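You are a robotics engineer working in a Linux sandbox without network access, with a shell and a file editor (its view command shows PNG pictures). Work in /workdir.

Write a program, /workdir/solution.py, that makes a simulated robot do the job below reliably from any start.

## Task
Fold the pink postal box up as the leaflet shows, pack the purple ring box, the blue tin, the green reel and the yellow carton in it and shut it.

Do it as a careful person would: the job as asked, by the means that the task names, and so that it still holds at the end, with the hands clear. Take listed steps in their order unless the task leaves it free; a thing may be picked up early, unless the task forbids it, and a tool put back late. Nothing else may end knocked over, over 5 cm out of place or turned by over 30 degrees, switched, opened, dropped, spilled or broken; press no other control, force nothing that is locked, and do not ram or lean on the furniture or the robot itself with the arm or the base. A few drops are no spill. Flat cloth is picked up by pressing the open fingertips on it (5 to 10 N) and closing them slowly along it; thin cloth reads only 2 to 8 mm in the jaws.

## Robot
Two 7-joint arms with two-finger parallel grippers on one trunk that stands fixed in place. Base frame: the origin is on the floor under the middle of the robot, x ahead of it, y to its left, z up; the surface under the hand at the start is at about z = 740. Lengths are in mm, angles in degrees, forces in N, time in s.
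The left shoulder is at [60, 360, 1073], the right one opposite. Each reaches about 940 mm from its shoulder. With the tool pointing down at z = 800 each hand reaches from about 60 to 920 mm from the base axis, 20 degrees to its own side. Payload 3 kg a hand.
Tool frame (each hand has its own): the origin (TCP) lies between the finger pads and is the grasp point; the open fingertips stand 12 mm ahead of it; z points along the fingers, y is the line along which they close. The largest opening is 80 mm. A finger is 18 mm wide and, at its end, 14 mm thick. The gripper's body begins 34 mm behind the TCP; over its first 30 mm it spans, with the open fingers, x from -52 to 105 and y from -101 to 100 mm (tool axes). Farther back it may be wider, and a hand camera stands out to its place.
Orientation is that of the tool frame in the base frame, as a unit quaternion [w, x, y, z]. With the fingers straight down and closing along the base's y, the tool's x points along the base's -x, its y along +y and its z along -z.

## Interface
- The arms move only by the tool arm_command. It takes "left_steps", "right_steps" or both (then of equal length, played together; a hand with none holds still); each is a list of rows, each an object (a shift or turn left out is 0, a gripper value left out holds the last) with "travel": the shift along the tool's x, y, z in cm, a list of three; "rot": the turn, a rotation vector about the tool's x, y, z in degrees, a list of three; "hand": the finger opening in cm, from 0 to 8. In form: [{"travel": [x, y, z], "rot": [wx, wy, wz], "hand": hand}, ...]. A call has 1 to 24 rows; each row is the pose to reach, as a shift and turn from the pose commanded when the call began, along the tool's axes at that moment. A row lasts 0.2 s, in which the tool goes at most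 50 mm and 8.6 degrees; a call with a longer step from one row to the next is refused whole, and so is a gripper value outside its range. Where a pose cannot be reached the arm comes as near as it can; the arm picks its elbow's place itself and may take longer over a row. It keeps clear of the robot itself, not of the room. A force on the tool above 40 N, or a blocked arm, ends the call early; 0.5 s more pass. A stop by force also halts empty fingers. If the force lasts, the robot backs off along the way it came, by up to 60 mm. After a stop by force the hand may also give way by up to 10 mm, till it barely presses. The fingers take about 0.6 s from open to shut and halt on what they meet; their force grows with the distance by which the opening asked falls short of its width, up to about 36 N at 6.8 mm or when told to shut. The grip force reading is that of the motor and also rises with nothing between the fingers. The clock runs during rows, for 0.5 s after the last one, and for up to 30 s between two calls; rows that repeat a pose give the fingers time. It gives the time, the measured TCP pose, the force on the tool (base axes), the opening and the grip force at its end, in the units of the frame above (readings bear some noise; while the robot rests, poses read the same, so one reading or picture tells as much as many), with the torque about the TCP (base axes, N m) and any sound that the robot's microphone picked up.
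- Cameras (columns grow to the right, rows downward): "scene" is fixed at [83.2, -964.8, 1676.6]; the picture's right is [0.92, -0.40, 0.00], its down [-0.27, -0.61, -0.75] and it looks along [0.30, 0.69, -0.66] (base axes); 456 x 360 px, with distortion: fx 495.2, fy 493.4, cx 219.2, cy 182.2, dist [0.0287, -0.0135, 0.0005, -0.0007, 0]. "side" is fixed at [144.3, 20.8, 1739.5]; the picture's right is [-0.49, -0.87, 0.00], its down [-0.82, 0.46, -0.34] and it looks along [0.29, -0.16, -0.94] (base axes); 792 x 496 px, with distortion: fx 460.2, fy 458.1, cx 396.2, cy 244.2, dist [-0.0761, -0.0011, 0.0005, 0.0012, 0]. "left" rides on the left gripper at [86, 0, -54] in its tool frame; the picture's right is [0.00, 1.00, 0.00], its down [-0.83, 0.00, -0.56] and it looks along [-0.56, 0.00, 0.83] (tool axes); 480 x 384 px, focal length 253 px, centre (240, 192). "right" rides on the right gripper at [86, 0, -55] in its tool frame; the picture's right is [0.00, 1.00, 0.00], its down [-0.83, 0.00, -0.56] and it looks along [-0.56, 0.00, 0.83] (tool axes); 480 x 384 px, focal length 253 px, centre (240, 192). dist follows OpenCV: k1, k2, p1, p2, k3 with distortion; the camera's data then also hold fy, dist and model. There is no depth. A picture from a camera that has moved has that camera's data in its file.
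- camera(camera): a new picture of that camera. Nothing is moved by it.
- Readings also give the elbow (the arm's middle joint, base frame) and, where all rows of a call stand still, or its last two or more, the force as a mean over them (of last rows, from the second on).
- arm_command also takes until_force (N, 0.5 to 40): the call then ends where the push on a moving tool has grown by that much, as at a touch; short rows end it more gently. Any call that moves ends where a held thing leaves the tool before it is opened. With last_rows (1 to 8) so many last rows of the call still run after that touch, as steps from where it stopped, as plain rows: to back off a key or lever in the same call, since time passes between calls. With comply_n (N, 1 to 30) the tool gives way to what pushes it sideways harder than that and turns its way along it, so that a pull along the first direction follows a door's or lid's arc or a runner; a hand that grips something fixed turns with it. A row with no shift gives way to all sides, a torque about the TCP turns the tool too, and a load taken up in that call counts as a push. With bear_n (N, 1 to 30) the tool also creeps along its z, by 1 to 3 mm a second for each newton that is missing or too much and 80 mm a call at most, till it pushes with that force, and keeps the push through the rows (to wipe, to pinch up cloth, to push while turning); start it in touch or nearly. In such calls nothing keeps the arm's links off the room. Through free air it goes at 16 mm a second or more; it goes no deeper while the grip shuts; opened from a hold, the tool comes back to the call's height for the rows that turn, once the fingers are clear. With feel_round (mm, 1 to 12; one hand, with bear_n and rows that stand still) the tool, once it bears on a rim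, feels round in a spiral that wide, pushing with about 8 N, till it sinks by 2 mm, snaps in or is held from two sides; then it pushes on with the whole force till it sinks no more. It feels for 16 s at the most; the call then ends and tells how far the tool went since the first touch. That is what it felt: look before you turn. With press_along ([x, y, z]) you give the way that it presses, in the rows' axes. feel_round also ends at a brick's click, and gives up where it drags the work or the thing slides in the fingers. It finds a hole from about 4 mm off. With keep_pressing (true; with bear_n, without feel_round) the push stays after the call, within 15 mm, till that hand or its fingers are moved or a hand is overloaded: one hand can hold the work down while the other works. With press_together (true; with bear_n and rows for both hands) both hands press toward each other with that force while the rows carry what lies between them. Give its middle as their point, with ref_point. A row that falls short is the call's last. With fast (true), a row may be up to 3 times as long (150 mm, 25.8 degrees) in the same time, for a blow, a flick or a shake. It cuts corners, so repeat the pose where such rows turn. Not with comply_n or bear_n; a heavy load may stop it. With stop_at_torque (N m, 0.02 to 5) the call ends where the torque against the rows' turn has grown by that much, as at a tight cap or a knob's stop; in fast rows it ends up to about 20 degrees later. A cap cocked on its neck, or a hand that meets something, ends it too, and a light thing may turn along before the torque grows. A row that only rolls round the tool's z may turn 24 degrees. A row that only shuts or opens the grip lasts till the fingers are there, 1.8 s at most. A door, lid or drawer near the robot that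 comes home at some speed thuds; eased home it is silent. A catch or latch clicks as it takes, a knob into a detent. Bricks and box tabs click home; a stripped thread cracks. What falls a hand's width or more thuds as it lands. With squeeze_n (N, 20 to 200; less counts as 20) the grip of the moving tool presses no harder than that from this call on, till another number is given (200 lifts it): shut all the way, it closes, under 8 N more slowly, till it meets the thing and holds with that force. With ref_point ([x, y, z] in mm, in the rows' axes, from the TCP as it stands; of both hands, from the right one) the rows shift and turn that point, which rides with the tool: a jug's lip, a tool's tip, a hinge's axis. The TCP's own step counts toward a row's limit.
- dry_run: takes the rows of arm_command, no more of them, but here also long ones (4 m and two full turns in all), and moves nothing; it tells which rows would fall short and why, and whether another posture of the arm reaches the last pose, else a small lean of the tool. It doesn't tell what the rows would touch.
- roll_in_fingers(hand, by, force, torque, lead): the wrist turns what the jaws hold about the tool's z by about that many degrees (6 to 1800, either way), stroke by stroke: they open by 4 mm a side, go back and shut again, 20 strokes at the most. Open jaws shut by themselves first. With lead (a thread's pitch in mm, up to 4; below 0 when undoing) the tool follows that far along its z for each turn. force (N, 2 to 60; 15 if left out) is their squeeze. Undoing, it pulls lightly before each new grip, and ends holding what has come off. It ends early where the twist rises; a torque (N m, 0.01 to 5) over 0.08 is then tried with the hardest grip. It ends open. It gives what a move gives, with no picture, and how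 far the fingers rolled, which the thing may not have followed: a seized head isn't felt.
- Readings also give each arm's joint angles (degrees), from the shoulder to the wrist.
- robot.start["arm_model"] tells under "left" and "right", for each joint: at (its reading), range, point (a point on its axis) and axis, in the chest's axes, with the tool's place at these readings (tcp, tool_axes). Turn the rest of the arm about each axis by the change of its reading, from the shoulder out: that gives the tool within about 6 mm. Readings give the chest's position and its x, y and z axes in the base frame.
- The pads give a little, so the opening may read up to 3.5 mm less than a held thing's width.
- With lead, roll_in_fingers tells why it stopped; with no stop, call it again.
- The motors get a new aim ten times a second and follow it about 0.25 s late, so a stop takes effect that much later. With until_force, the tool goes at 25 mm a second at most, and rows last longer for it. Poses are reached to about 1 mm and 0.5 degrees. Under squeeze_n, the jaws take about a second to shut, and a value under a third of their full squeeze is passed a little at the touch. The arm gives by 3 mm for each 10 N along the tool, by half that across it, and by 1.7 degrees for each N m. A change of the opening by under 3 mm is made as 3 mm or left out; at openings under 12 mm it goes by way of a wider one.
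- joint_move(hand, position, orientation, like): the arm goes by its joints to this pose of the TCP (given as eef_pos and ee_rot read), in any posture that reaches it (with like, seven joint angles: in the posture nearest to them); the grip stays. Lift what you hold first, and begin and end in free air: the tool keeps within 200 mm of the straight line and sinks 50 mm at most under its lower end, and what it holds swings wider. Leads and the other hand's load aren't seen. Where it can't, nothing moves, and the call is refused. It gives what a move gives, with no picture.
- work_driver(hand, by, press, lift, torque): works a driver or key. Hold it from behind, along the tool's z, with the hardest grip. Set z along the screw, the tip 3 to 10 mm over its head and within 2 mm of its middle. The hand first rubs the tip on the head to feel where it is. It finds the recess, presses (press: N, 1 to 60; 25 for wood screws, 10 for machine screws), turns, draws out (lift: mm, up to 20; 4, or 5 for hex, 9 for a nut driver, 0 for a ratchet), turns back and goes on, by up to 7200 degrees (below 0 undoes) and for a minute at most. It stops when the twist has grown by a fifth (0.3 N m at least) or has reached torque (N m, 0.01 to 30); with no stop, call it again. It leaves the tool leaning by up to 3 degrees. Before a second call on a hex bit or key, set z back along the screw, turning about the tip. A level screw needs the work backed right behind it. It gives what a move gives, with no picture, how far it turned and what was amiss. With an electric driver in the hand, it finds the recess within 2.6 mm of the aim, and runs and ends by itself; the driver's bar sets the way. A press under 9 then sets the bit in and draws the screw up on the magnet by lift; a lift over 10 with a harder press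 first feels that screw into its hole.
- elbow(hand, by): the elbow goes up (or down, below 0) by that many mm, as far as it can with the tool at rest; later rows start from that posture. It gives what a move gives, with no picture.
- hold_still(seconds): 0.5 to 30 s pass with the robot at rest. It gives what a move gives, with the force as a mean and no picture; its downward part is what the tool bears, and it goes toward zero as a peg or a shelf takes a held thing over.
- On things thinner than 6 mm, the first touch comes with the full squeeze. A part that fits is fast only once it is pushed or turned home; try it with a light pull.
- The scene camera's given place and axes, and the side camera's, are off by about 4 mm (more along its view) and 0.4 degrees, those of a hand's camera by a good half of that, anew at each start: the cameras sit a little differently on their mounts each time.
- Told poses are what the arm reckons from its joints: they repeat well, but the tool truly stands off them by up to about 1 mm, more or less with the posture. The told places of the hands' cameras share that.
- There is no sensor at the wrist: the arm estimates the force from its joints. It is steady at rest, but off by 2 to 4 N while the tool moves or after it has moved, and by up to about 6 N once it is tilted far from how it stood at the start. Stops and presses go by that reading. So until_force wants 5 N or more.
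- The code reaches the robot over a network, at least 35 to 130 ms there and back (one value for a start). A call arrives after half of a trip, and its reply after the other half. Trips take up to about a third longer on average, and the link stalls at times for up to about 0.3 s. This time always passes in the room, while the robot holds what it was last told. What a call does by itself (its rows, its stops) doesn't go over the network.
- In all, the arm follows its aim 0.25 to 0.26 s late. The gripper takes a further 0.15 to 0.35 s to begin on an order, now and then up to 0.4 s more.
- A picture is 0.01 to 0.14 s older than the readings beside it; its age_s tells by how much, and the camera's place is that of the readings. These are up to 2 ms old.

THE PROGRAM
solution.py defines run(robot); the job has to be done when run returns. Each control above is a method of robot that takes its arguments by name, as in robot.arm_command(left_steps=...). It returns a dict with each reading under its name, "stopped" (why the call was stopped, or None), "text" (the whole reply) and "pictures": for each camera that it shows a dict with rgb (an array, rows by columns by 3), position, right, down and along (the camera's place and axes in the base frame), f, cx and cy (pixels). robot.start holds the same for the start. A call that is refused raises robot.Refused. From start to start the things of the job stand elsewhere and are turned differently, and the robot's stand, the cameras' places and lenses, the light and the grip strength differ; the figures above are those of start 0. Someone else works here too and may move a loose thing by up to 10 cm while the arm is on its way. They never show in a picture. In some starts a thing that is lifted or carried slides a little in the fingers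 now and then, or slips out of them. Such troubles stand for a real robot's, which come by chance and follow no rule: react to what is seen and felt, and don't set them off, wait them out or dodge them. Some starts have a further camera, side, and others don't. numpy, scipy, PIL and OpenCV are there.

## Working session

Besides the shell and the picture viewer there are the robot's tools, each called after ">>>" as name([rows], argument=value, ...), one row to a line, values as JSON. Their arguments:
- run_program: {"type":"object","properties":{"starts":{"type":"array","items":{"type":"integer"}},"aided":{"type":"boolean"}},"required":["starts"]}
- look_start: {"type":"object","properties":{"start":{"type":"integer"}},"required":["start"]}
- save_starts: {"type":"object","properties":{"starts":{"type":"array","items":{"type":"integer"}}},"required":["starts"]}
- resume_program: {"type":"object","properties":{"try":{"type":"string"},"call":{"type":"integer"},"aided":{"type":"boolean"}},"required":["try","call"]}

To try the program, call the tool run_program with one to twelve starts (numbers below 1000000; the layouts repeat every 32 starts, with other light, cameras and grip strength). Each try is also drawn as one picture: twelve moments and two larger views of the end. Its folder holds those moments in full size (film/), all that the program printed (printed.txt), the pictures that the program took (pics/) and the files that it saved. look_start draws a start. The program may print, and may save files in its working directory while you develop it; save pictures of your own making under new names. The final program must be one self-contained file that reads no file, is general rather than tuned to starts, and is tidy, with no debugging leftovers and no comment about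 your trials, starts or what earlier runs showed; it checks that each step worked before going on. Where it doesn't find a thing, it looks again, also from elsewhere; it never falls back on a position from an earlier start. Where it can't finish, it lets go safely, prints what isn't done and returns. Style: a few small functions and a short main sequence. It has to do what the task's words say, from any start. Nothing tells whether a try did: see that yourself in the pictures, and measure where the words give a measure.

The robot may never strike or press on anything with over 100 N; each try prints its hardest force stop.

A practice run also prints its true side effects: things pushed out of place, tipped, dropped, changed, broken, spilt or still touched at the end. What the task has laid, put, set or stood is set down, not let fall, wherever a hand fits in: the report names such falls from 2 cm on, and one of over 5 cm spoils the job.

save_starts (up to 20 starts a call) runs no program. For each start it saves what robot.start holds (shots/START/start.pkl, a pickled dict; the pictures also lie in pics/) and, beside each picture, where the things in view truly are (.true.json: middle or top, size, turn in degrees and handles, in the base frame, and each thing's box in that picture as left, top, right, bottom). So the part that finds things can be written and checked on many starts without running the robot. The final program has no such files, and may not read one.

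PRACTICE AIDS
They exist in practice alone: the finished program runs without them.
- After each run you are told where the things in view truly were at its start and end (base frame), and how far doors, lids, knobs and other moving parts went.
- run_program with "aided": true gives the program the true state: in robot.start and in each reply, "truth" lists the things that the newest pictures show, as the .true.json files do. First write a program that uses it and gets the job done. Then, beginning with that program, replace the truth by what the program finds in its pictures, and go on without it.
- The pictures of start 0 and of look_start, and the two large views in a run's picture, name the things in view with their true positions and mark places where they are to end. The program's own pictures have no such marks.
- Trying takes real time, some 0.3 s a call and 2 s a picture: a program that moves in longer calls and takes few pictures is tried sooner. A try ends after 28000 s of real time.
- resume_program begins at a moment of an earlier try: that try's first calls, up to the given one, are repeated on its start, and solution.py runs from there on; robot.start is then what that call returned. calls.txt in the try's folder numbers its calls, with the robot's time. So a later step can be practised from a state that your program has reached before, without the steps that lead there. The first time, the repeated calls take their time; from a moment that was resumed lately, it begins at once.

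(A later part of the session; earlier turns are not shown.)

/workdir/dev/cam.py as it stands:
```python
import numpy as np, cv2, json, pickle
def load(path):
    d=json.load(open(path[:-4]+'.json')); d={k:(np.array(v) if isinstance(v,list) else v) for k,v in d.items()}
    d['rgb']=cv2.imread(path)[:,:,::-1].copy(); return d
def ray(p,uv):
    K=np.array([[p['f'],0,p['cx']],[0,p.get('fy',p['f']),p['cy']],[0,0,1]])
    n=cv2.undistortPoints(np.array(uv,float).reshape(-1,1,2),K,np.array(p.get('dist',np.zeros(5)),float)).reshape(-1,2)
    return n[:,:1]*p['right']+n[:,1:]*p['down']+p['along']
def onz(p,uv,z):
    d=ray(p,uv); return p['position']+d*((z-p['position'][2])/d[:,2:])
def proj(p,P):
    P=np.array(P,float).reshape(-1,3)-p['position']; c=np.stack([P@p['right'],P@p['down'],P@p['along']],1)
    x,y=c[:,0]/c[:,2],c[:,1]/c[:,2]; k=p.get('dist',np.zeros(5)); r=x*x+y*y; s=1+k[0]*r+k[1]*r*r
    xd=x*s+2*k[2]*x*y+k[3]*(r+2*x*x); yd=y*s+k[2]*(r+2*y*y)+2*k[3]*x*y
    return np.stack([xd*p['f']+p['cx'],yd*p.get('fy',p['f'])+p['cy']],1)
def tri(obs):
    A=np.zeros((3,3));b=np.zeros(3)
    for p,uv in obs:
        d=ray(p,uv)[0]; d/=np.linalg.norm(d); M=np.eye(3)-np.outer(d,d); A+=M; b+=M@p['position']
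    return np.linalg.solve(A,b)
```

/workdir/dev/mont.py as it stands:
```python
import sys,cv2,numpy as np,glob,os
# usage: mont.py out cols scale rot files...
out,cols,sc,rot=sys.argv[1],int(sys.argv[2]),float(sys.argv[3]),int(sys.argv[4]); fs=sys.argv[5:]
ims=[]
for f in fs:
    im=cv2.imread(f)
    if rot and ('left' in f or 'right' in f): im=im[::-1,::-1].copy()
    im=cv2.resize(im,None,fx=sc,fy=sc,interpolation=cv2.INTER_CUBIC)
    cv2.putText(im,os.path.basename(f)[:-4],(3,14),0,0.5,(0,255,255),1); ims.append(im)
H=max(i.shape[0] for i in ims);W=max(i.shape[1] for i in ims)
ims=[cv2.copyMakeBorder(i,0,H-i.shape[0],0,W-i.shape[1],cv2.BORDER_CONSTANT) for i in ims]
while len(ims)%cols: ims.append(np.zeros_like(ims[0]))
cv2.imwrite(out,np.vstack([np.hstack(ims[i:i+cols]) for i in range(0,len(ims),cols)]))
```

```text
truly, at the start (base frame, mm): pink postal box middle [623.0, -40.0, 741.0], turned 20.0 degrees; purple ring box middle [762.0, 187.0, 755.0], turned 52.0 degrees; pink postal box inside top [622.0, -39.0, 743.0], turned 20.0 degrees; blue tin middle [607.0, 340.0, 751.0], turned 147.0 degrees; green reel middle [792.0, -214.0, 750.0], turned 28.0 degrees; yellow carton middle [679.0, -282.0, 751.0], turned -73.0 degrees; pink postal box left front ear middle [544.0, -166.0, 741.0], turned to -0.0 degrees (shut 90.0, open 0.0); pink postal box left side middle [512.0, -81.0, 741.0], turned to 0.0 degrees (shut 90.0, open 0.0); pink postal box lid flap middle [536.0, 194.0, 741.0], turned to 0.0 degrees (shut 90.0, open 0.0); pink postal box lid middle [564.0, 120.0, 741.0], turned to -0.0 degrees (shut 90.0, open 0.0); pink postal box right lid wing middle [664.0, 160.0, 741.0], turned to 0.0 degrees (shut 90.0, open 0.0); pink postal box wall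 top middle [662.0, -147.0, 741.0], turned to -0.0 degrees (shut 90.0, open 0.0); pink postal box inner wall middle [671.0, -170.0, 741.0], turned to 0.0 degrees (shut 90.0, open 0.0); pink postal box front wall middle [654.0, -123.0, 741.0], turned to -0.0 degrees (shut 90.0, open 0.0); pink postal box back wall middle [592.0, 42.0, 741.0], turned to -0.0 degrees (shut 90.0, open 0.0); pink postal box right back ear middle [703.0, 83.0, 741.0], turned to 0.0 degrees (shut 90.0, open 0.0)
truly, at the end (base frame, mm): pink postal box middle [514.0, -39.0, 741.0], turned 0.0 degrees; pink postal box inside top [514.0, -37.0, 743.0], turned 0.0 degrees; blue tin middle [478.0, -58.0, 754.0], turned -107.0 degrees; green reel middle [551.0, -12.0, 753.0], turned 107.0 degrees; yellow carton middle [551.0, -57.0, 754.0], turned 0.0 degrees; pink postal box wall top middle [514.0, -103.0, 785.0], turned to 88.7 degrees (shut 90.0, open 0.0); pink postal box left front ear middle [445.0, -103.0, 763.0], turned to 89.5 degrees (shut 90.0, open 0.0); pink postal box left back ear middle [442.0, 24.0, 763.0], turned to 89.3 degrees (shut 90.0, open 0.0); pink postal box back wall middle [514.0, 29.0, 763.0], turned to 87.2 degrees (shut 90.0, open 0.0); pink postal box front wall middle [514.0, -106.0, 763.0], turned to 89.3 degrees (shut 90.0, open 0.0); pink postal box inner wall middle [514.0, -99.0, 764.0], turned to 90.4 degrees (shut 90.0, open 0.0); pink postal box lid flap middle [514.0, -94.0, 763.0], turned to 84.8 degrees (shut 90.0, open 0.0); pink postal box lid middle [514.0, -32.0, 782.0], turned to 94.7 degrees (shut 90.0, open 0.0); pink postal box left lid wing middle [423.0, -34.0, 766.0], turned to 92.5 degrees (shut 90.0, open 0.0); pink postal box right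 front ear middle [584.0, -103.0, 763.0], turned to 89.5 degrees (shut 90.0, open 0.0); pink postal box right back ear middle [587.0, 24.0, 763.0], turned to 89.4 degrees (shut 90.0, open 0.0)
truly, parts that move: pink postal box left front ear turns from 90 (shut) to 0 (open) degrees: -0 at the start, -0 to 151.7 on the way, 89.5 at the end; pink postal box left side turns from 90 (shut) to 0 (open) degrees: 0 at the start, 0 to 130.9 on the way, 89.6 at the end; pink postal box lid flap turns from 90 (shut) to 0 (open) degrees: 0 at the start, 0 to 118.7 on the way, 84.8 at the end; pink postal box lid turns from 90 (shut) to 0 (open) degrees: -0 at the start, -0 to 94.7 on the way, 94.7 at the end; pink postal box right lid wing turns from 90 (shut) to 0 (open) degrees: 0 at the start, 0 to 166.3 on the way, 92.7 at the end; pink postal box wall top turns from 90 (shut) to 0 (open) degrees: -0 at the start, -0 to 89.1 on the way, 88.7 at the end; pink postal box inner wall turns from 90 (shut) to 0 (open) degrees: 0 at the start, 0 to 110.1 on the way, 90.4 at the end; pink postal box front wall turns from 90 (shut) to 0 (open) degrees: -0 at the start, -0 to 91.6 on the way, 89.3 at the end
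The box is folded, packed and shut.

start 1026: the program ran to its end; ended at 866 s after 349 calls; force stops 0; side effects: none; picture: runs/127_start1026/film.png
truly, at the start (base frame, mm): pink postal box middle [584.0, -102.0, 741.0], turned -86.0 degrees; purple ring box middle [642.0, 178.0, 755.0], turned -105.0 degrees; pink postal box inside top [585.0, -102.0, 743.0], turned -86.0 degrees; blue tin middle [477.0, 88.0, 751.0], turned -102.0 degrees; green reel middle [698.0, -291.0, 750.0], turned 3.0 degrees; yellow carton middle [736.0, -432.0, 751.0], turned 118.0 degrees; pink postal box right side middle [592.0, -220.0, 741.0], turned to 0.0 degrees (shut 90.0, open 0.0); pink postal box left front ear middle [485.0, 9.0, 741.0], turned to -0.0 degrees (shut 90.0, open 0.0); pink postal box right front ear middle [502.0, -226.0, 741.0], turned to -0.0 degrees (shut 90.0, open 0.0); pink postal box right back ear middle [680.0, -213.0, 741.0], turned to 0.0 degrees (shut 90.0, open 0.0); pink postal box inner wall middle [447.0, -112.0, 741.0], turned to 0.0 degrees (shut 90.0, open 0.0); pink postal box left side middle [575.0, 16.0, 741.0], turned to 0.0 degrees (shut 90.0, open 0.0); pink postal box wall top middle [471.0, -110.0, 741.0], turned to -0.0 degrees (shut 90.0, open 0.0); pink postal box front wall middle [496.0, -108.0, 741.0], turned to -0.0 degrees (shut 90.0, open 0.0); pink postal box right lid wing middle [765.0, -197.0, 741.0], turned to 0.0 degrees (shut 90.0, open 0.0); pink postal box back wall middle [672.0, -96.0, 741.0], turned to -0.0 degrees (shut 90.0, open 0.0)
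truly, at the end (base frame, mm): pink postal box middle [514.0, -39.0, 741.0], turned -90.0 degrees; purple ring box middle [548.0, -3.0, 758.0], turned -90.0 degrees; pink postal box inside top [516.0, -39.0, 743.0], turned -90.0 degrees; blue tin middle [481.0, 355.0, 762.0], turned -68.0 degrees; green reel middle [620.0, -425.0, 750.0], turned -9.0 degrees; yellow carton middle [736.0, -432.0, 751.0], turned 118.0 degrees; pink postal box right side middle [514.0, -135.0, 763.0], turned to 89.1 degrees (shut 90.0, open 0.0); pink postal box right front ear middle [451.0, -108.0, 763.0], turned to 89.5 degrees (shut 90.0, open 0.0); pink postal box wall top middle [451.0, -39.0, 785.0], turned to 89.9 degrees (shut 90.0, open 0.0); pink postal box right lid wing middle [663.0, -130.0, 813.0], turned to 94.4 degrees (shut 90.0, open 0.0); pink postal box right back ear middle [578.0, -111.0, 763.0], turned to 87.9 degrees (shut 90.0, open 0.0); pink postal box left side middle [514.0, 58.0, 763.0], turned to 90.0 degrees (shut 90.0, open 0.0); pink postal box inner wall middle [455.0, -39.0, 763.0], turned to 89.2 degrees (shut 90.0, open 0.0); pink postal box front wall middle [447.0, -39.0, 763.0], turned to 89.3 degrees (shut 90.0, open 0.0); pink postal box left lid wing middle [663.0, 53.0, 813.0], turned to 91.4 degrees (shut 90.0, open 0.0); pink postal box left front ear middle [451.0, 31.0, 763.0], turned to 89.5 degrees (shut 90.0, open 0.0)
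truly, parts that move: pink postal box right side turns from 90 (shut) to 0 (open) degrees: 0 at the start, 0 to 131.7 on the way, 89.1 at the end; pink postal box left front ear turns from 90 (shut) to 0 (open) degrees: -0 at the start, -0 to 154.1 on the way, 89.5 at the end; pink postal box right front ear turns from 90 (shut) to 0 (open) degrees: -0 at the start, -0 to 152.3 on the way, 89.5 at the end; pink postal box right back ear turns from 90 (shut) to 0 (open) degrees: 0 at the start, 0 to 153.1 on the way, 87.9 at the end; pink postal box inner wall turns from 90 (shut) to 0 (open) degrees: 0 at the start, 0 to 109.3 on the way, 89.2 at the end; pink postal box left side turns from 90 (shut) to 0 (open) degrees: 0 at the start, 0 to 131.9 on the way, 90 at the end; pink postal box wall top turns from 90 (shut) to 0 (open) degrees: -0 at the start, -0 to 90 on the way, 89.9 at the end; pink postal box front wall turns from 90 (shut) to 0 (open) degrees: -0 at the start, -0 to 91.7 on the way, 89.3 at the end
Drawing back: the thing is not in the fingers
Drawing back: stopped in row 14 (right hand): the held thing left the tool; the commanded pose is now the measured one
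Drawing back: stopped in row 5 (left hand): the held thing left the tool; the commanded pose is now the measured one
Not done: pack the things, shut the lid (I cannot find the tin).

start 1027: the program ran to its end; ended at 967 s after 387 calls; force stops 0; side effects: none; picture: runs/127_start1027/film.png
truly, at the start (base frame, mm): pink postal box middle [600.0, 7.0, 741.0], turned -142.0 degrees; purple ring box middle [592.0, 327.0, 755.0], turned 3.0 degrees; pink postal box inside top [601.0, 6.0, 743.0], turned -142.0 degrees; blue tin middle [767.0, 236.0, 751.0], turned 112.0 degrees; green reel middle [799.0, -314.0, 750.0], turned -68.0 degrees; yellow carton middle [453.0, -238.0, 751.0], turned 45.0 degrees; pink postal box right lid wing middle [623.0, -196.0, 741.0], turned to 0.0 degrees (shut 90.0, open 0.0); pink postal box right back ear middle [562.0, -135.0, 741.0], turned to 0.0 degrees (shut 90.0, open 0.0); pink postal box inner wall middle [515.0, 115.0, 741.0], turned to 0.0 degrees (shut 90.0, open 0.0); pink postal box wall top middle [530.0, 96.0, 741.0], turned to -0.0 degrees (shut 90.0, open 0.0); pink postal box left front ear middle [637.0, 151.0, 741.0], turned to -0.0 degrees (shut 90.0, open 0.0); pink postal box front wall middle [546.0, 76.0, 741.0], turned to -0.0 degrees (shut 90.0, open 0.0); pink postal box lid middle [706.0, -127.0, 741.0], turned to -0.0 degrees (shut 90.0, open 0.0); pink postal box lid flap middle [755.0, -189.0, 741.0], turned to 0.0 degrees (shut 90.0, open 0.0); pink postal box right side middle [507.0, -66.0, 741.0], turned to 0.0 degrees (shut 90.0, open 0.0); pink postal box back wall middle [655.0, -62.0, 741.0], turned to -0.0 degrees (shut 90.0, open 0.0)
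truly, at the end (base frame, mm): pink postal box middle [514.0, -39.0, 741.0], turned 0.0 degrees; pink postal box inside top [514.0, -37.0, 743.0], turned 0.0 degrees; blue tin middle [477.0, -59.0, 754.0], turned -130.0 degrees; green reel middle [551.0, -18.0, 753.0], turned -11.0 degrees; yellow carton middle [546.0, -61.0, 754.0], turned 177.0 degrees; pink postal box wall top middle [513.0, -103.0, 785.0], turned to 88.3 degrees (shut 90.0, open 0.0); pink postal box left front ear middle [444.0, -102.0, 763.0], turned to 89.5 degrees (shut 90.0, open 0.0); pink postal box left back ear middle [442.0, 25.0, 763.0], turned to 89.3 degrees (shut 90.0, open 0.0); pink postal box back wall middle [514.0, 29.0, 763.0], turned to 87.1 degrees (shut 90.0, open 0.0); pink postal box front wall middle [513.0, -106.0, 763.0], turned to 89.3 degrees (shut 90.0, open 0.0); pink postal box inner wall middle [513.0, -99.0, 764.0], turned to 90.8 degrees (shut 90.0, open 0.0); pink postal box lid flap middle [513.0, -94.0, 764.0], turned to 85.4 degrees (shut 90.0, open 0.0); pink postal box lid middle [514.0, -32.0, 783.0], turned to 94.1 degrees (shut 90.0, open 0.0); pink postal box left lid wing middle [422.0, -34.0, 767.0], turned to 92.7 degrees (shut 90.0, open 0.0); pink postal box right front ear middle [583.0, -103.0, 763.0], turned to 89.5 degrees (shut 90.0, open 0.0); pink postal box right back ear middle [586.0, 24.0, 763.0], turned to 89.3 degrees (shut 90.0, open 0.0)
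truly, parts that move: pink postal box right lid wing turns from 90 (shut) to 0 (open) degrees: 0 at the start, 0 to 165.4 on the way, 92.4 at the end; pink postal box right back ear turns from 90 (shut) to 0 (open) degrees: 0 at the start, 0 to 150.8 on the way, 89.3 at the end; pink postal box inner wall turns from 90 (shut) to 0 (open) degrees: 0 at the start, 0 to 109.4 on the way, 90.8 at the end; pink postal box wall top turns from 90 (shut) to 0 (open) degrees: -0 at the start, -0 to 88.7 on the way, 88.3 at the end; pink postal box left front ear turns from 90 (shut) to 0 (open) degrees: -0 at the start, -0 to 151.9 on the way, 89.5 at the end; pink postal box front wall turns from 90 (shut) to 0 (open) degrees: -0 at the start, -0 to 91.7 on the way, 89.3 at the end; pink postal box lid turns from 90 (shut) to 0 (open) degrees: -0 at the start, -0.4 to 94.1 on the way, 94.1 at the end; pink postal box lid flap turns from 90 (shut) to 0 (open) degrees: 0 at the start, 0 to 119.7 on the way, 85.4 at the end
The box is folded, packed and shut.
```

```bash
cd /workdir; cp solution.py dev/solution_127.py; for s in 1021 1026; do tail -62 runs/127_start$s/calls.txt | awk '{printf "%s:%d:%s ", $1,$2,substr($4,1,1)}' | fold -w 220; echo; ls runs/127_start$s/pics/*.png | tail -18 | xargs -n1 basename | tr '\n' ' '; echo; done
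```

```text
367:898:c 368:901:a 369:904:a 370:904:c 371:905:a 372:907:a 373:911:a 374:912:a 375:914:a 376:918:a 377:918:c 378:918:c 379:922:a 380:923:a 381:924:j 382:928:a 383:928:c 384:929:a 385:930:j 386:934:a 387:934:c 388:934:c 
389:937:a 390:939:a 391:939:c 392:940:a 393:943:a 394:947:a 395:948:a 396:950:a 397:955:a 398:955:c 399:955:c 400:959:a 401:963:a 402:963:c 403:966:a 404:966:c 405:966:c 406:969:a 407:972:a 408:972:c 409:975:a 410:975:c 
411:975:c 412:978:a 413:981:a 414:981:c 415:982:a 416:984:a 417:988:a 418:989:a 419:991:a 420:995:a 421:995:c 422:995:c 423:999:a 424:1003:a 425:1003:c 426:1007:a 427:1007:c 428:1007:c 
434_left.png 438_left.png 439_right.png 442_left.png 450_left.png 451_right.png 454_left.png 456_left.png 457_right.png 460_left.png 462_left.png 463_right.png 466_left.png 474_left.png 475_right.png 478_left.png 480_left.png 481_right.png 
288:749:a 289:754:a 290:755:a 291:757:a 292:759:a 293:761:a 294:762:a 295:764:a 296:764:j 297:771:a 298:771:c 299:771:c 300:775:a 301:776:a 302:778:j 303:783:a 304:783:c 305:784:a 306:787:a 307:789:a 308:792:a 309:795:a 
310:799:a 311:800:a 312:801:a 313:806:a 314:807:c 315:807:c 316:810:a 317:815:a 318:815:c 319:818:a 320:818:c 321:820:a 322:822:a 323:824:a 324:826:a 325:827:a 326:829:a 327:830:a 328:831:j 329:836:a 330:836:c 331:836:c 
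332:840:a 333:844:a 334:844:c 335:848:a 336:848:c 337:848:c 338:851:a 339:851:c 340:851:c 341:857:a 342:859:a 343:859:c 344:859:c 345:860:a 346:861:j 347:865:a 348:866:c 349:866:c 
347_left.png 348_right.png 353_left.png 364_left.png 365_right.png 368_left.png 370_left.png 380_left.png 381_right.png 385_left.png 387_left.png 388_right.png 390_left.png 391_right.png 394_left.png 395_right.png 399_left.png 400_right.png 
```

```bash
cd /workdir && A=runs/127_start1021/pics; B=runs/127_start1026/pics; python3 dev/mont.py /tmp/m.png 3 1 0 $A/434_left.png $A/442_left.png $A/466_left.png $B/370_left.png $B/387_left.png $B/390_left.png
```

```text
(no output)
```

View /tmp/m.png

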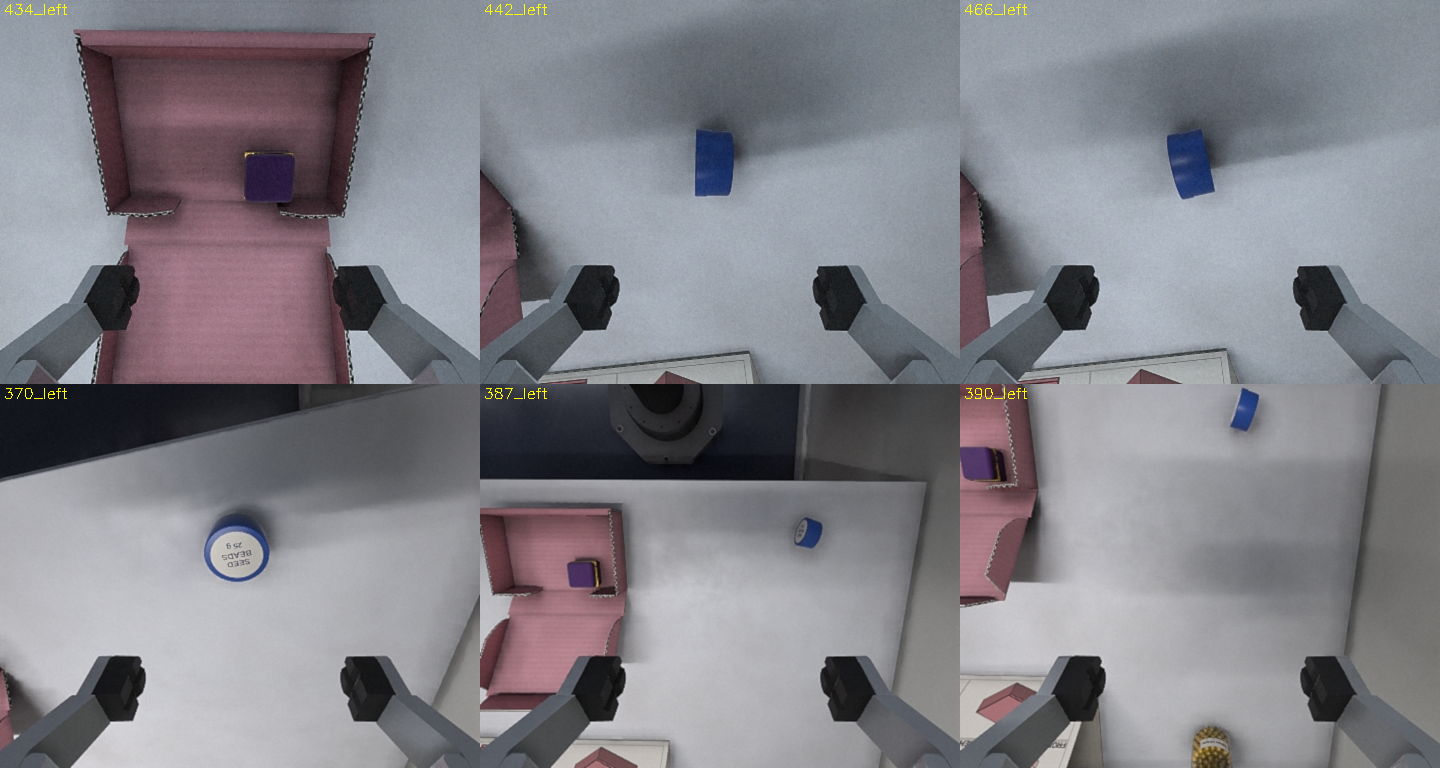

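```bash
cd /workdir && cat dev/ti.py; cat dev/data.py; cat dev/v.py | head -30; cat runs/127_start1021/pics/442_left.json | cut -c1-600
```

```text
exec(open('/workdir/dev/v.py').read())
LONG={'ring box':'purple ring box','tin':'blue tin','reel':'green reel','carton':'yellow carton'}
def err(name,p,t):
    d=p.origin[:2]-t['centre'][:2]; return '%4.1f %4.1f'%tuple(d)+('' if THINGS[name].corner>20 else ' a%d'%round(wrap(p.yaw-t['yaw'],90 if name=='ring box' else 180)))
if __name__=='__main__':
  for run in sys.argv[1:]:
    o,M,V,box,q,edge=calib('runs/'+run); print(run,'edge',edge,front_edge(V[:2]))
    N={}
    for t,_,n in o[:3]: N.update(n)
    for name,l in LONG.items():
        c=sorted([c for v in V for c in find_thing(v,name,edge)],key=lambda c:c[1]); bad=[c[1] for c in c if np.linalg.norm(c[0].origin[:2]-N[l]['centre'][:2])>25]
        print('  %-8s'%name,err(name,c[0][0],N[l]),'m%.1f'%c[0][1],'n',len(c),'best wrong',np.round(bad[:1],1))
    for tag,fs,n in o:
        if tag in('carton','turned','stood'):
            VV=[View(load(f),M[f[:-4].split('_')[-1]]) for f in fs]; print('\n  ',tag,end=' ')
            for name,l in LONG.items():
                for v in VV:
                    c=sorted(find_thing(v,name,edge),key=lambda c:c[1]); print(name[:4],*((err(name,c[0][0],n[l]),'m%.1f'%c[0][1]) if c and l in n else ('none',len(c))),end='; ')
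        if tag.startswith('hover ring'):
            name=tag.split(' ',1)[1]; t0=time.time(); v=View(load(fs[0]),M[fs[0][:-4].split('_')[-1]]); c=sorted(find_thing(v,name,edge),key=lambda c:c[1])
            print('   ',tag,os.path.basename(fs[0])[:3],*( (err(name,c[0][0],n[LONG[name]]),'m%.1f'%c[0][1]) if c and LONG[name] in n else ('none',len(c))),end=';')
    print()
import sys,glob,os,pickle,re; sys.path.insert(0,'/workdir/dev')
from cam import *
def looks(run):
    """[(tag,[pictures],truth,names)] of a run"""
    L=pickle.load(open(run+'/looks.pkl','rb'))
    files=sorted(f for f in glob.glob(run+'/pics/*.png') if re.search(r'/\d+_(left|right)\.png',f) and not os.path.basename(f).startswith('000'))
    out=[];i=0
    for tag,n,N in L:
        k=1 if tag.startswith(('hover','put')) else 2
        out.append((tag,files[i:i+k],N)); i+=k
    return out,len(files)-i
if __name__=='__main__':
    for r in sorted(glob.glob('runs/*/looks.pkl')):
        o,rest=looks(os.path.dirname(r)); print(r[5:-10],len(o),rest,end=' | ')
import sys,time; sys.path.insert(0,'/workdir/dev')
from data import *
exec(''.join(open('/workdir/src/%s.py'%n).read() for n in ('a_motion','b_sight')))
np.set_printoptions(suppress=True,linewidth=200,precision=2)
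EDGE={0:300,22:400,13:450,16:350,18:400,11:300,27:400,21:300,9:450,2:400,7:350}
def draw(view,box,scale=2):
    im=cv2.resize((np.clip(view.rgb*0.8,0,1)*255).astype(np.uint8)[:,:,::-1],None,fx=scale,fy=scale,interpolation=cv2.INTER_CUBIC)
    for f in faces(box,view.eye): cv2.polylines(im,[np.round(((view.project(f)+.5)*scale-.5)*8).astype(np.int32)],True,(0,120,0),1,cv2.LINE_AA,3)
    return im
def calib(run):
    o,_=looks(run); M={h:np.zeros(6) for h in HAND.values()}; edge=EDGE[int(run.split('start')[1])%32]
    V=[View(load(f),M[f[:-4].split('_')[-1]]) for t,fs,_ in o if t in('survey','survey2','start') for f in fs]
    maps=[card_map(v,edge+460) for v in V]
    box=locate(V[:2],maps[:2],dict(FLAT,x=550,y=0,yaw=0),range(0,360,6))
    box,_=refine(V,box,dict(x=20,y=20,yaw=10)); box,q=refine(V,box,dict(x=20,y=20,yaw=10),list(M.values()))
    return o,M,V,box,q,edge
TN={'back':'back wall','lid':'lid','flap':'lid flap','front':'front wall','top':'wall top','inner':'inner wall','left wing':'left lid wing','right wing':'right lid wing'}
def truth_box(N,prev):
    b=dict(prev); tilt=N['box']['tilt'] if 'box' in N else prev['base']
    for k in PANELS:
        n=TN.get(k,k)
        if n in N and 'now' in N[n]: b[k]=N[n]['now']-(tilt if k=='back' else 0)
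    b['base']=tilt
    P=[];Q=[]
    for n,q in (('box',(0,0)),('left side',(-96.5,0)),('right side',(96.5,0)),('front wall',(0,-66.5)),('back wall',(0,66.5))):
        if n in N: P.append(N[n].get('pivot',N[n]['centre'])); Q.append(q)
    if len(P)>1:
        P=np.array(P)[:,:2];Q=np.array(Q,float); Q[:,1]=66.5+(Q[:,1]-66.5)*np.cos(np.radians(tilt)); p=P-P.mean(0); q=Q-Q.mean(0)
        b['yaw']=np.degrees(np.arctan2((q[:,0]*p[:,1]-q[:,1]*p[:,0]).sum(),(p*q).sum())); b['x'],b['y']=P.mean(0)-turn(Z,b['yaw'])[:2,:2]@Q.mean(0)
    return b
{"position": [478.1, 264.1, 916.3], "right": [0.2158, 0.9764, 0.0012], "down": [0.8045, -0.1785, 0.5664], "along": [0.5533, -0.1213, -0.8241], "f": 252.8, "cx": 240.0, "cy": 192.0, "age_s": 0.052}
```

```bash
cd /workdir && ls && ls dev src && wc -l src/*.py
```

```text
dev
pics
runs
shots
solution.py
src
start0
summ.py
dev:
build.sh
cam.py
data.py
ed.py
exp.py
fake.py
fk.py
flap.txt
flap0.txt
front.txt
full.txt
gather.txt
jl.py
last.sh
lib0.py
mk.sh
mk2.sh
mont.py
ortho.py
outline.py
pl.py
replay.py
res.sh
rs.sh
rs0.sh
shut.txt
side0.txt
slow.txt
solution_122.py
solution_127.py
spy.sh
src_114
stage.py
ti.py
tv.py
v.py
wall.py
whole.txt

src:
a_motion.py
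b_sight.py
c_fold.py
d_pack.py
e_job.py
t_aided.py
t_spy.py
  214 src/a_motion.py
  331 src/b_sight.py
  297 src/c_fold.py
  104 src/d_pack.py
  167 src/e_job.py
  112 src/t_aided.py
   73 src/t_spy.py
 1298 total
```

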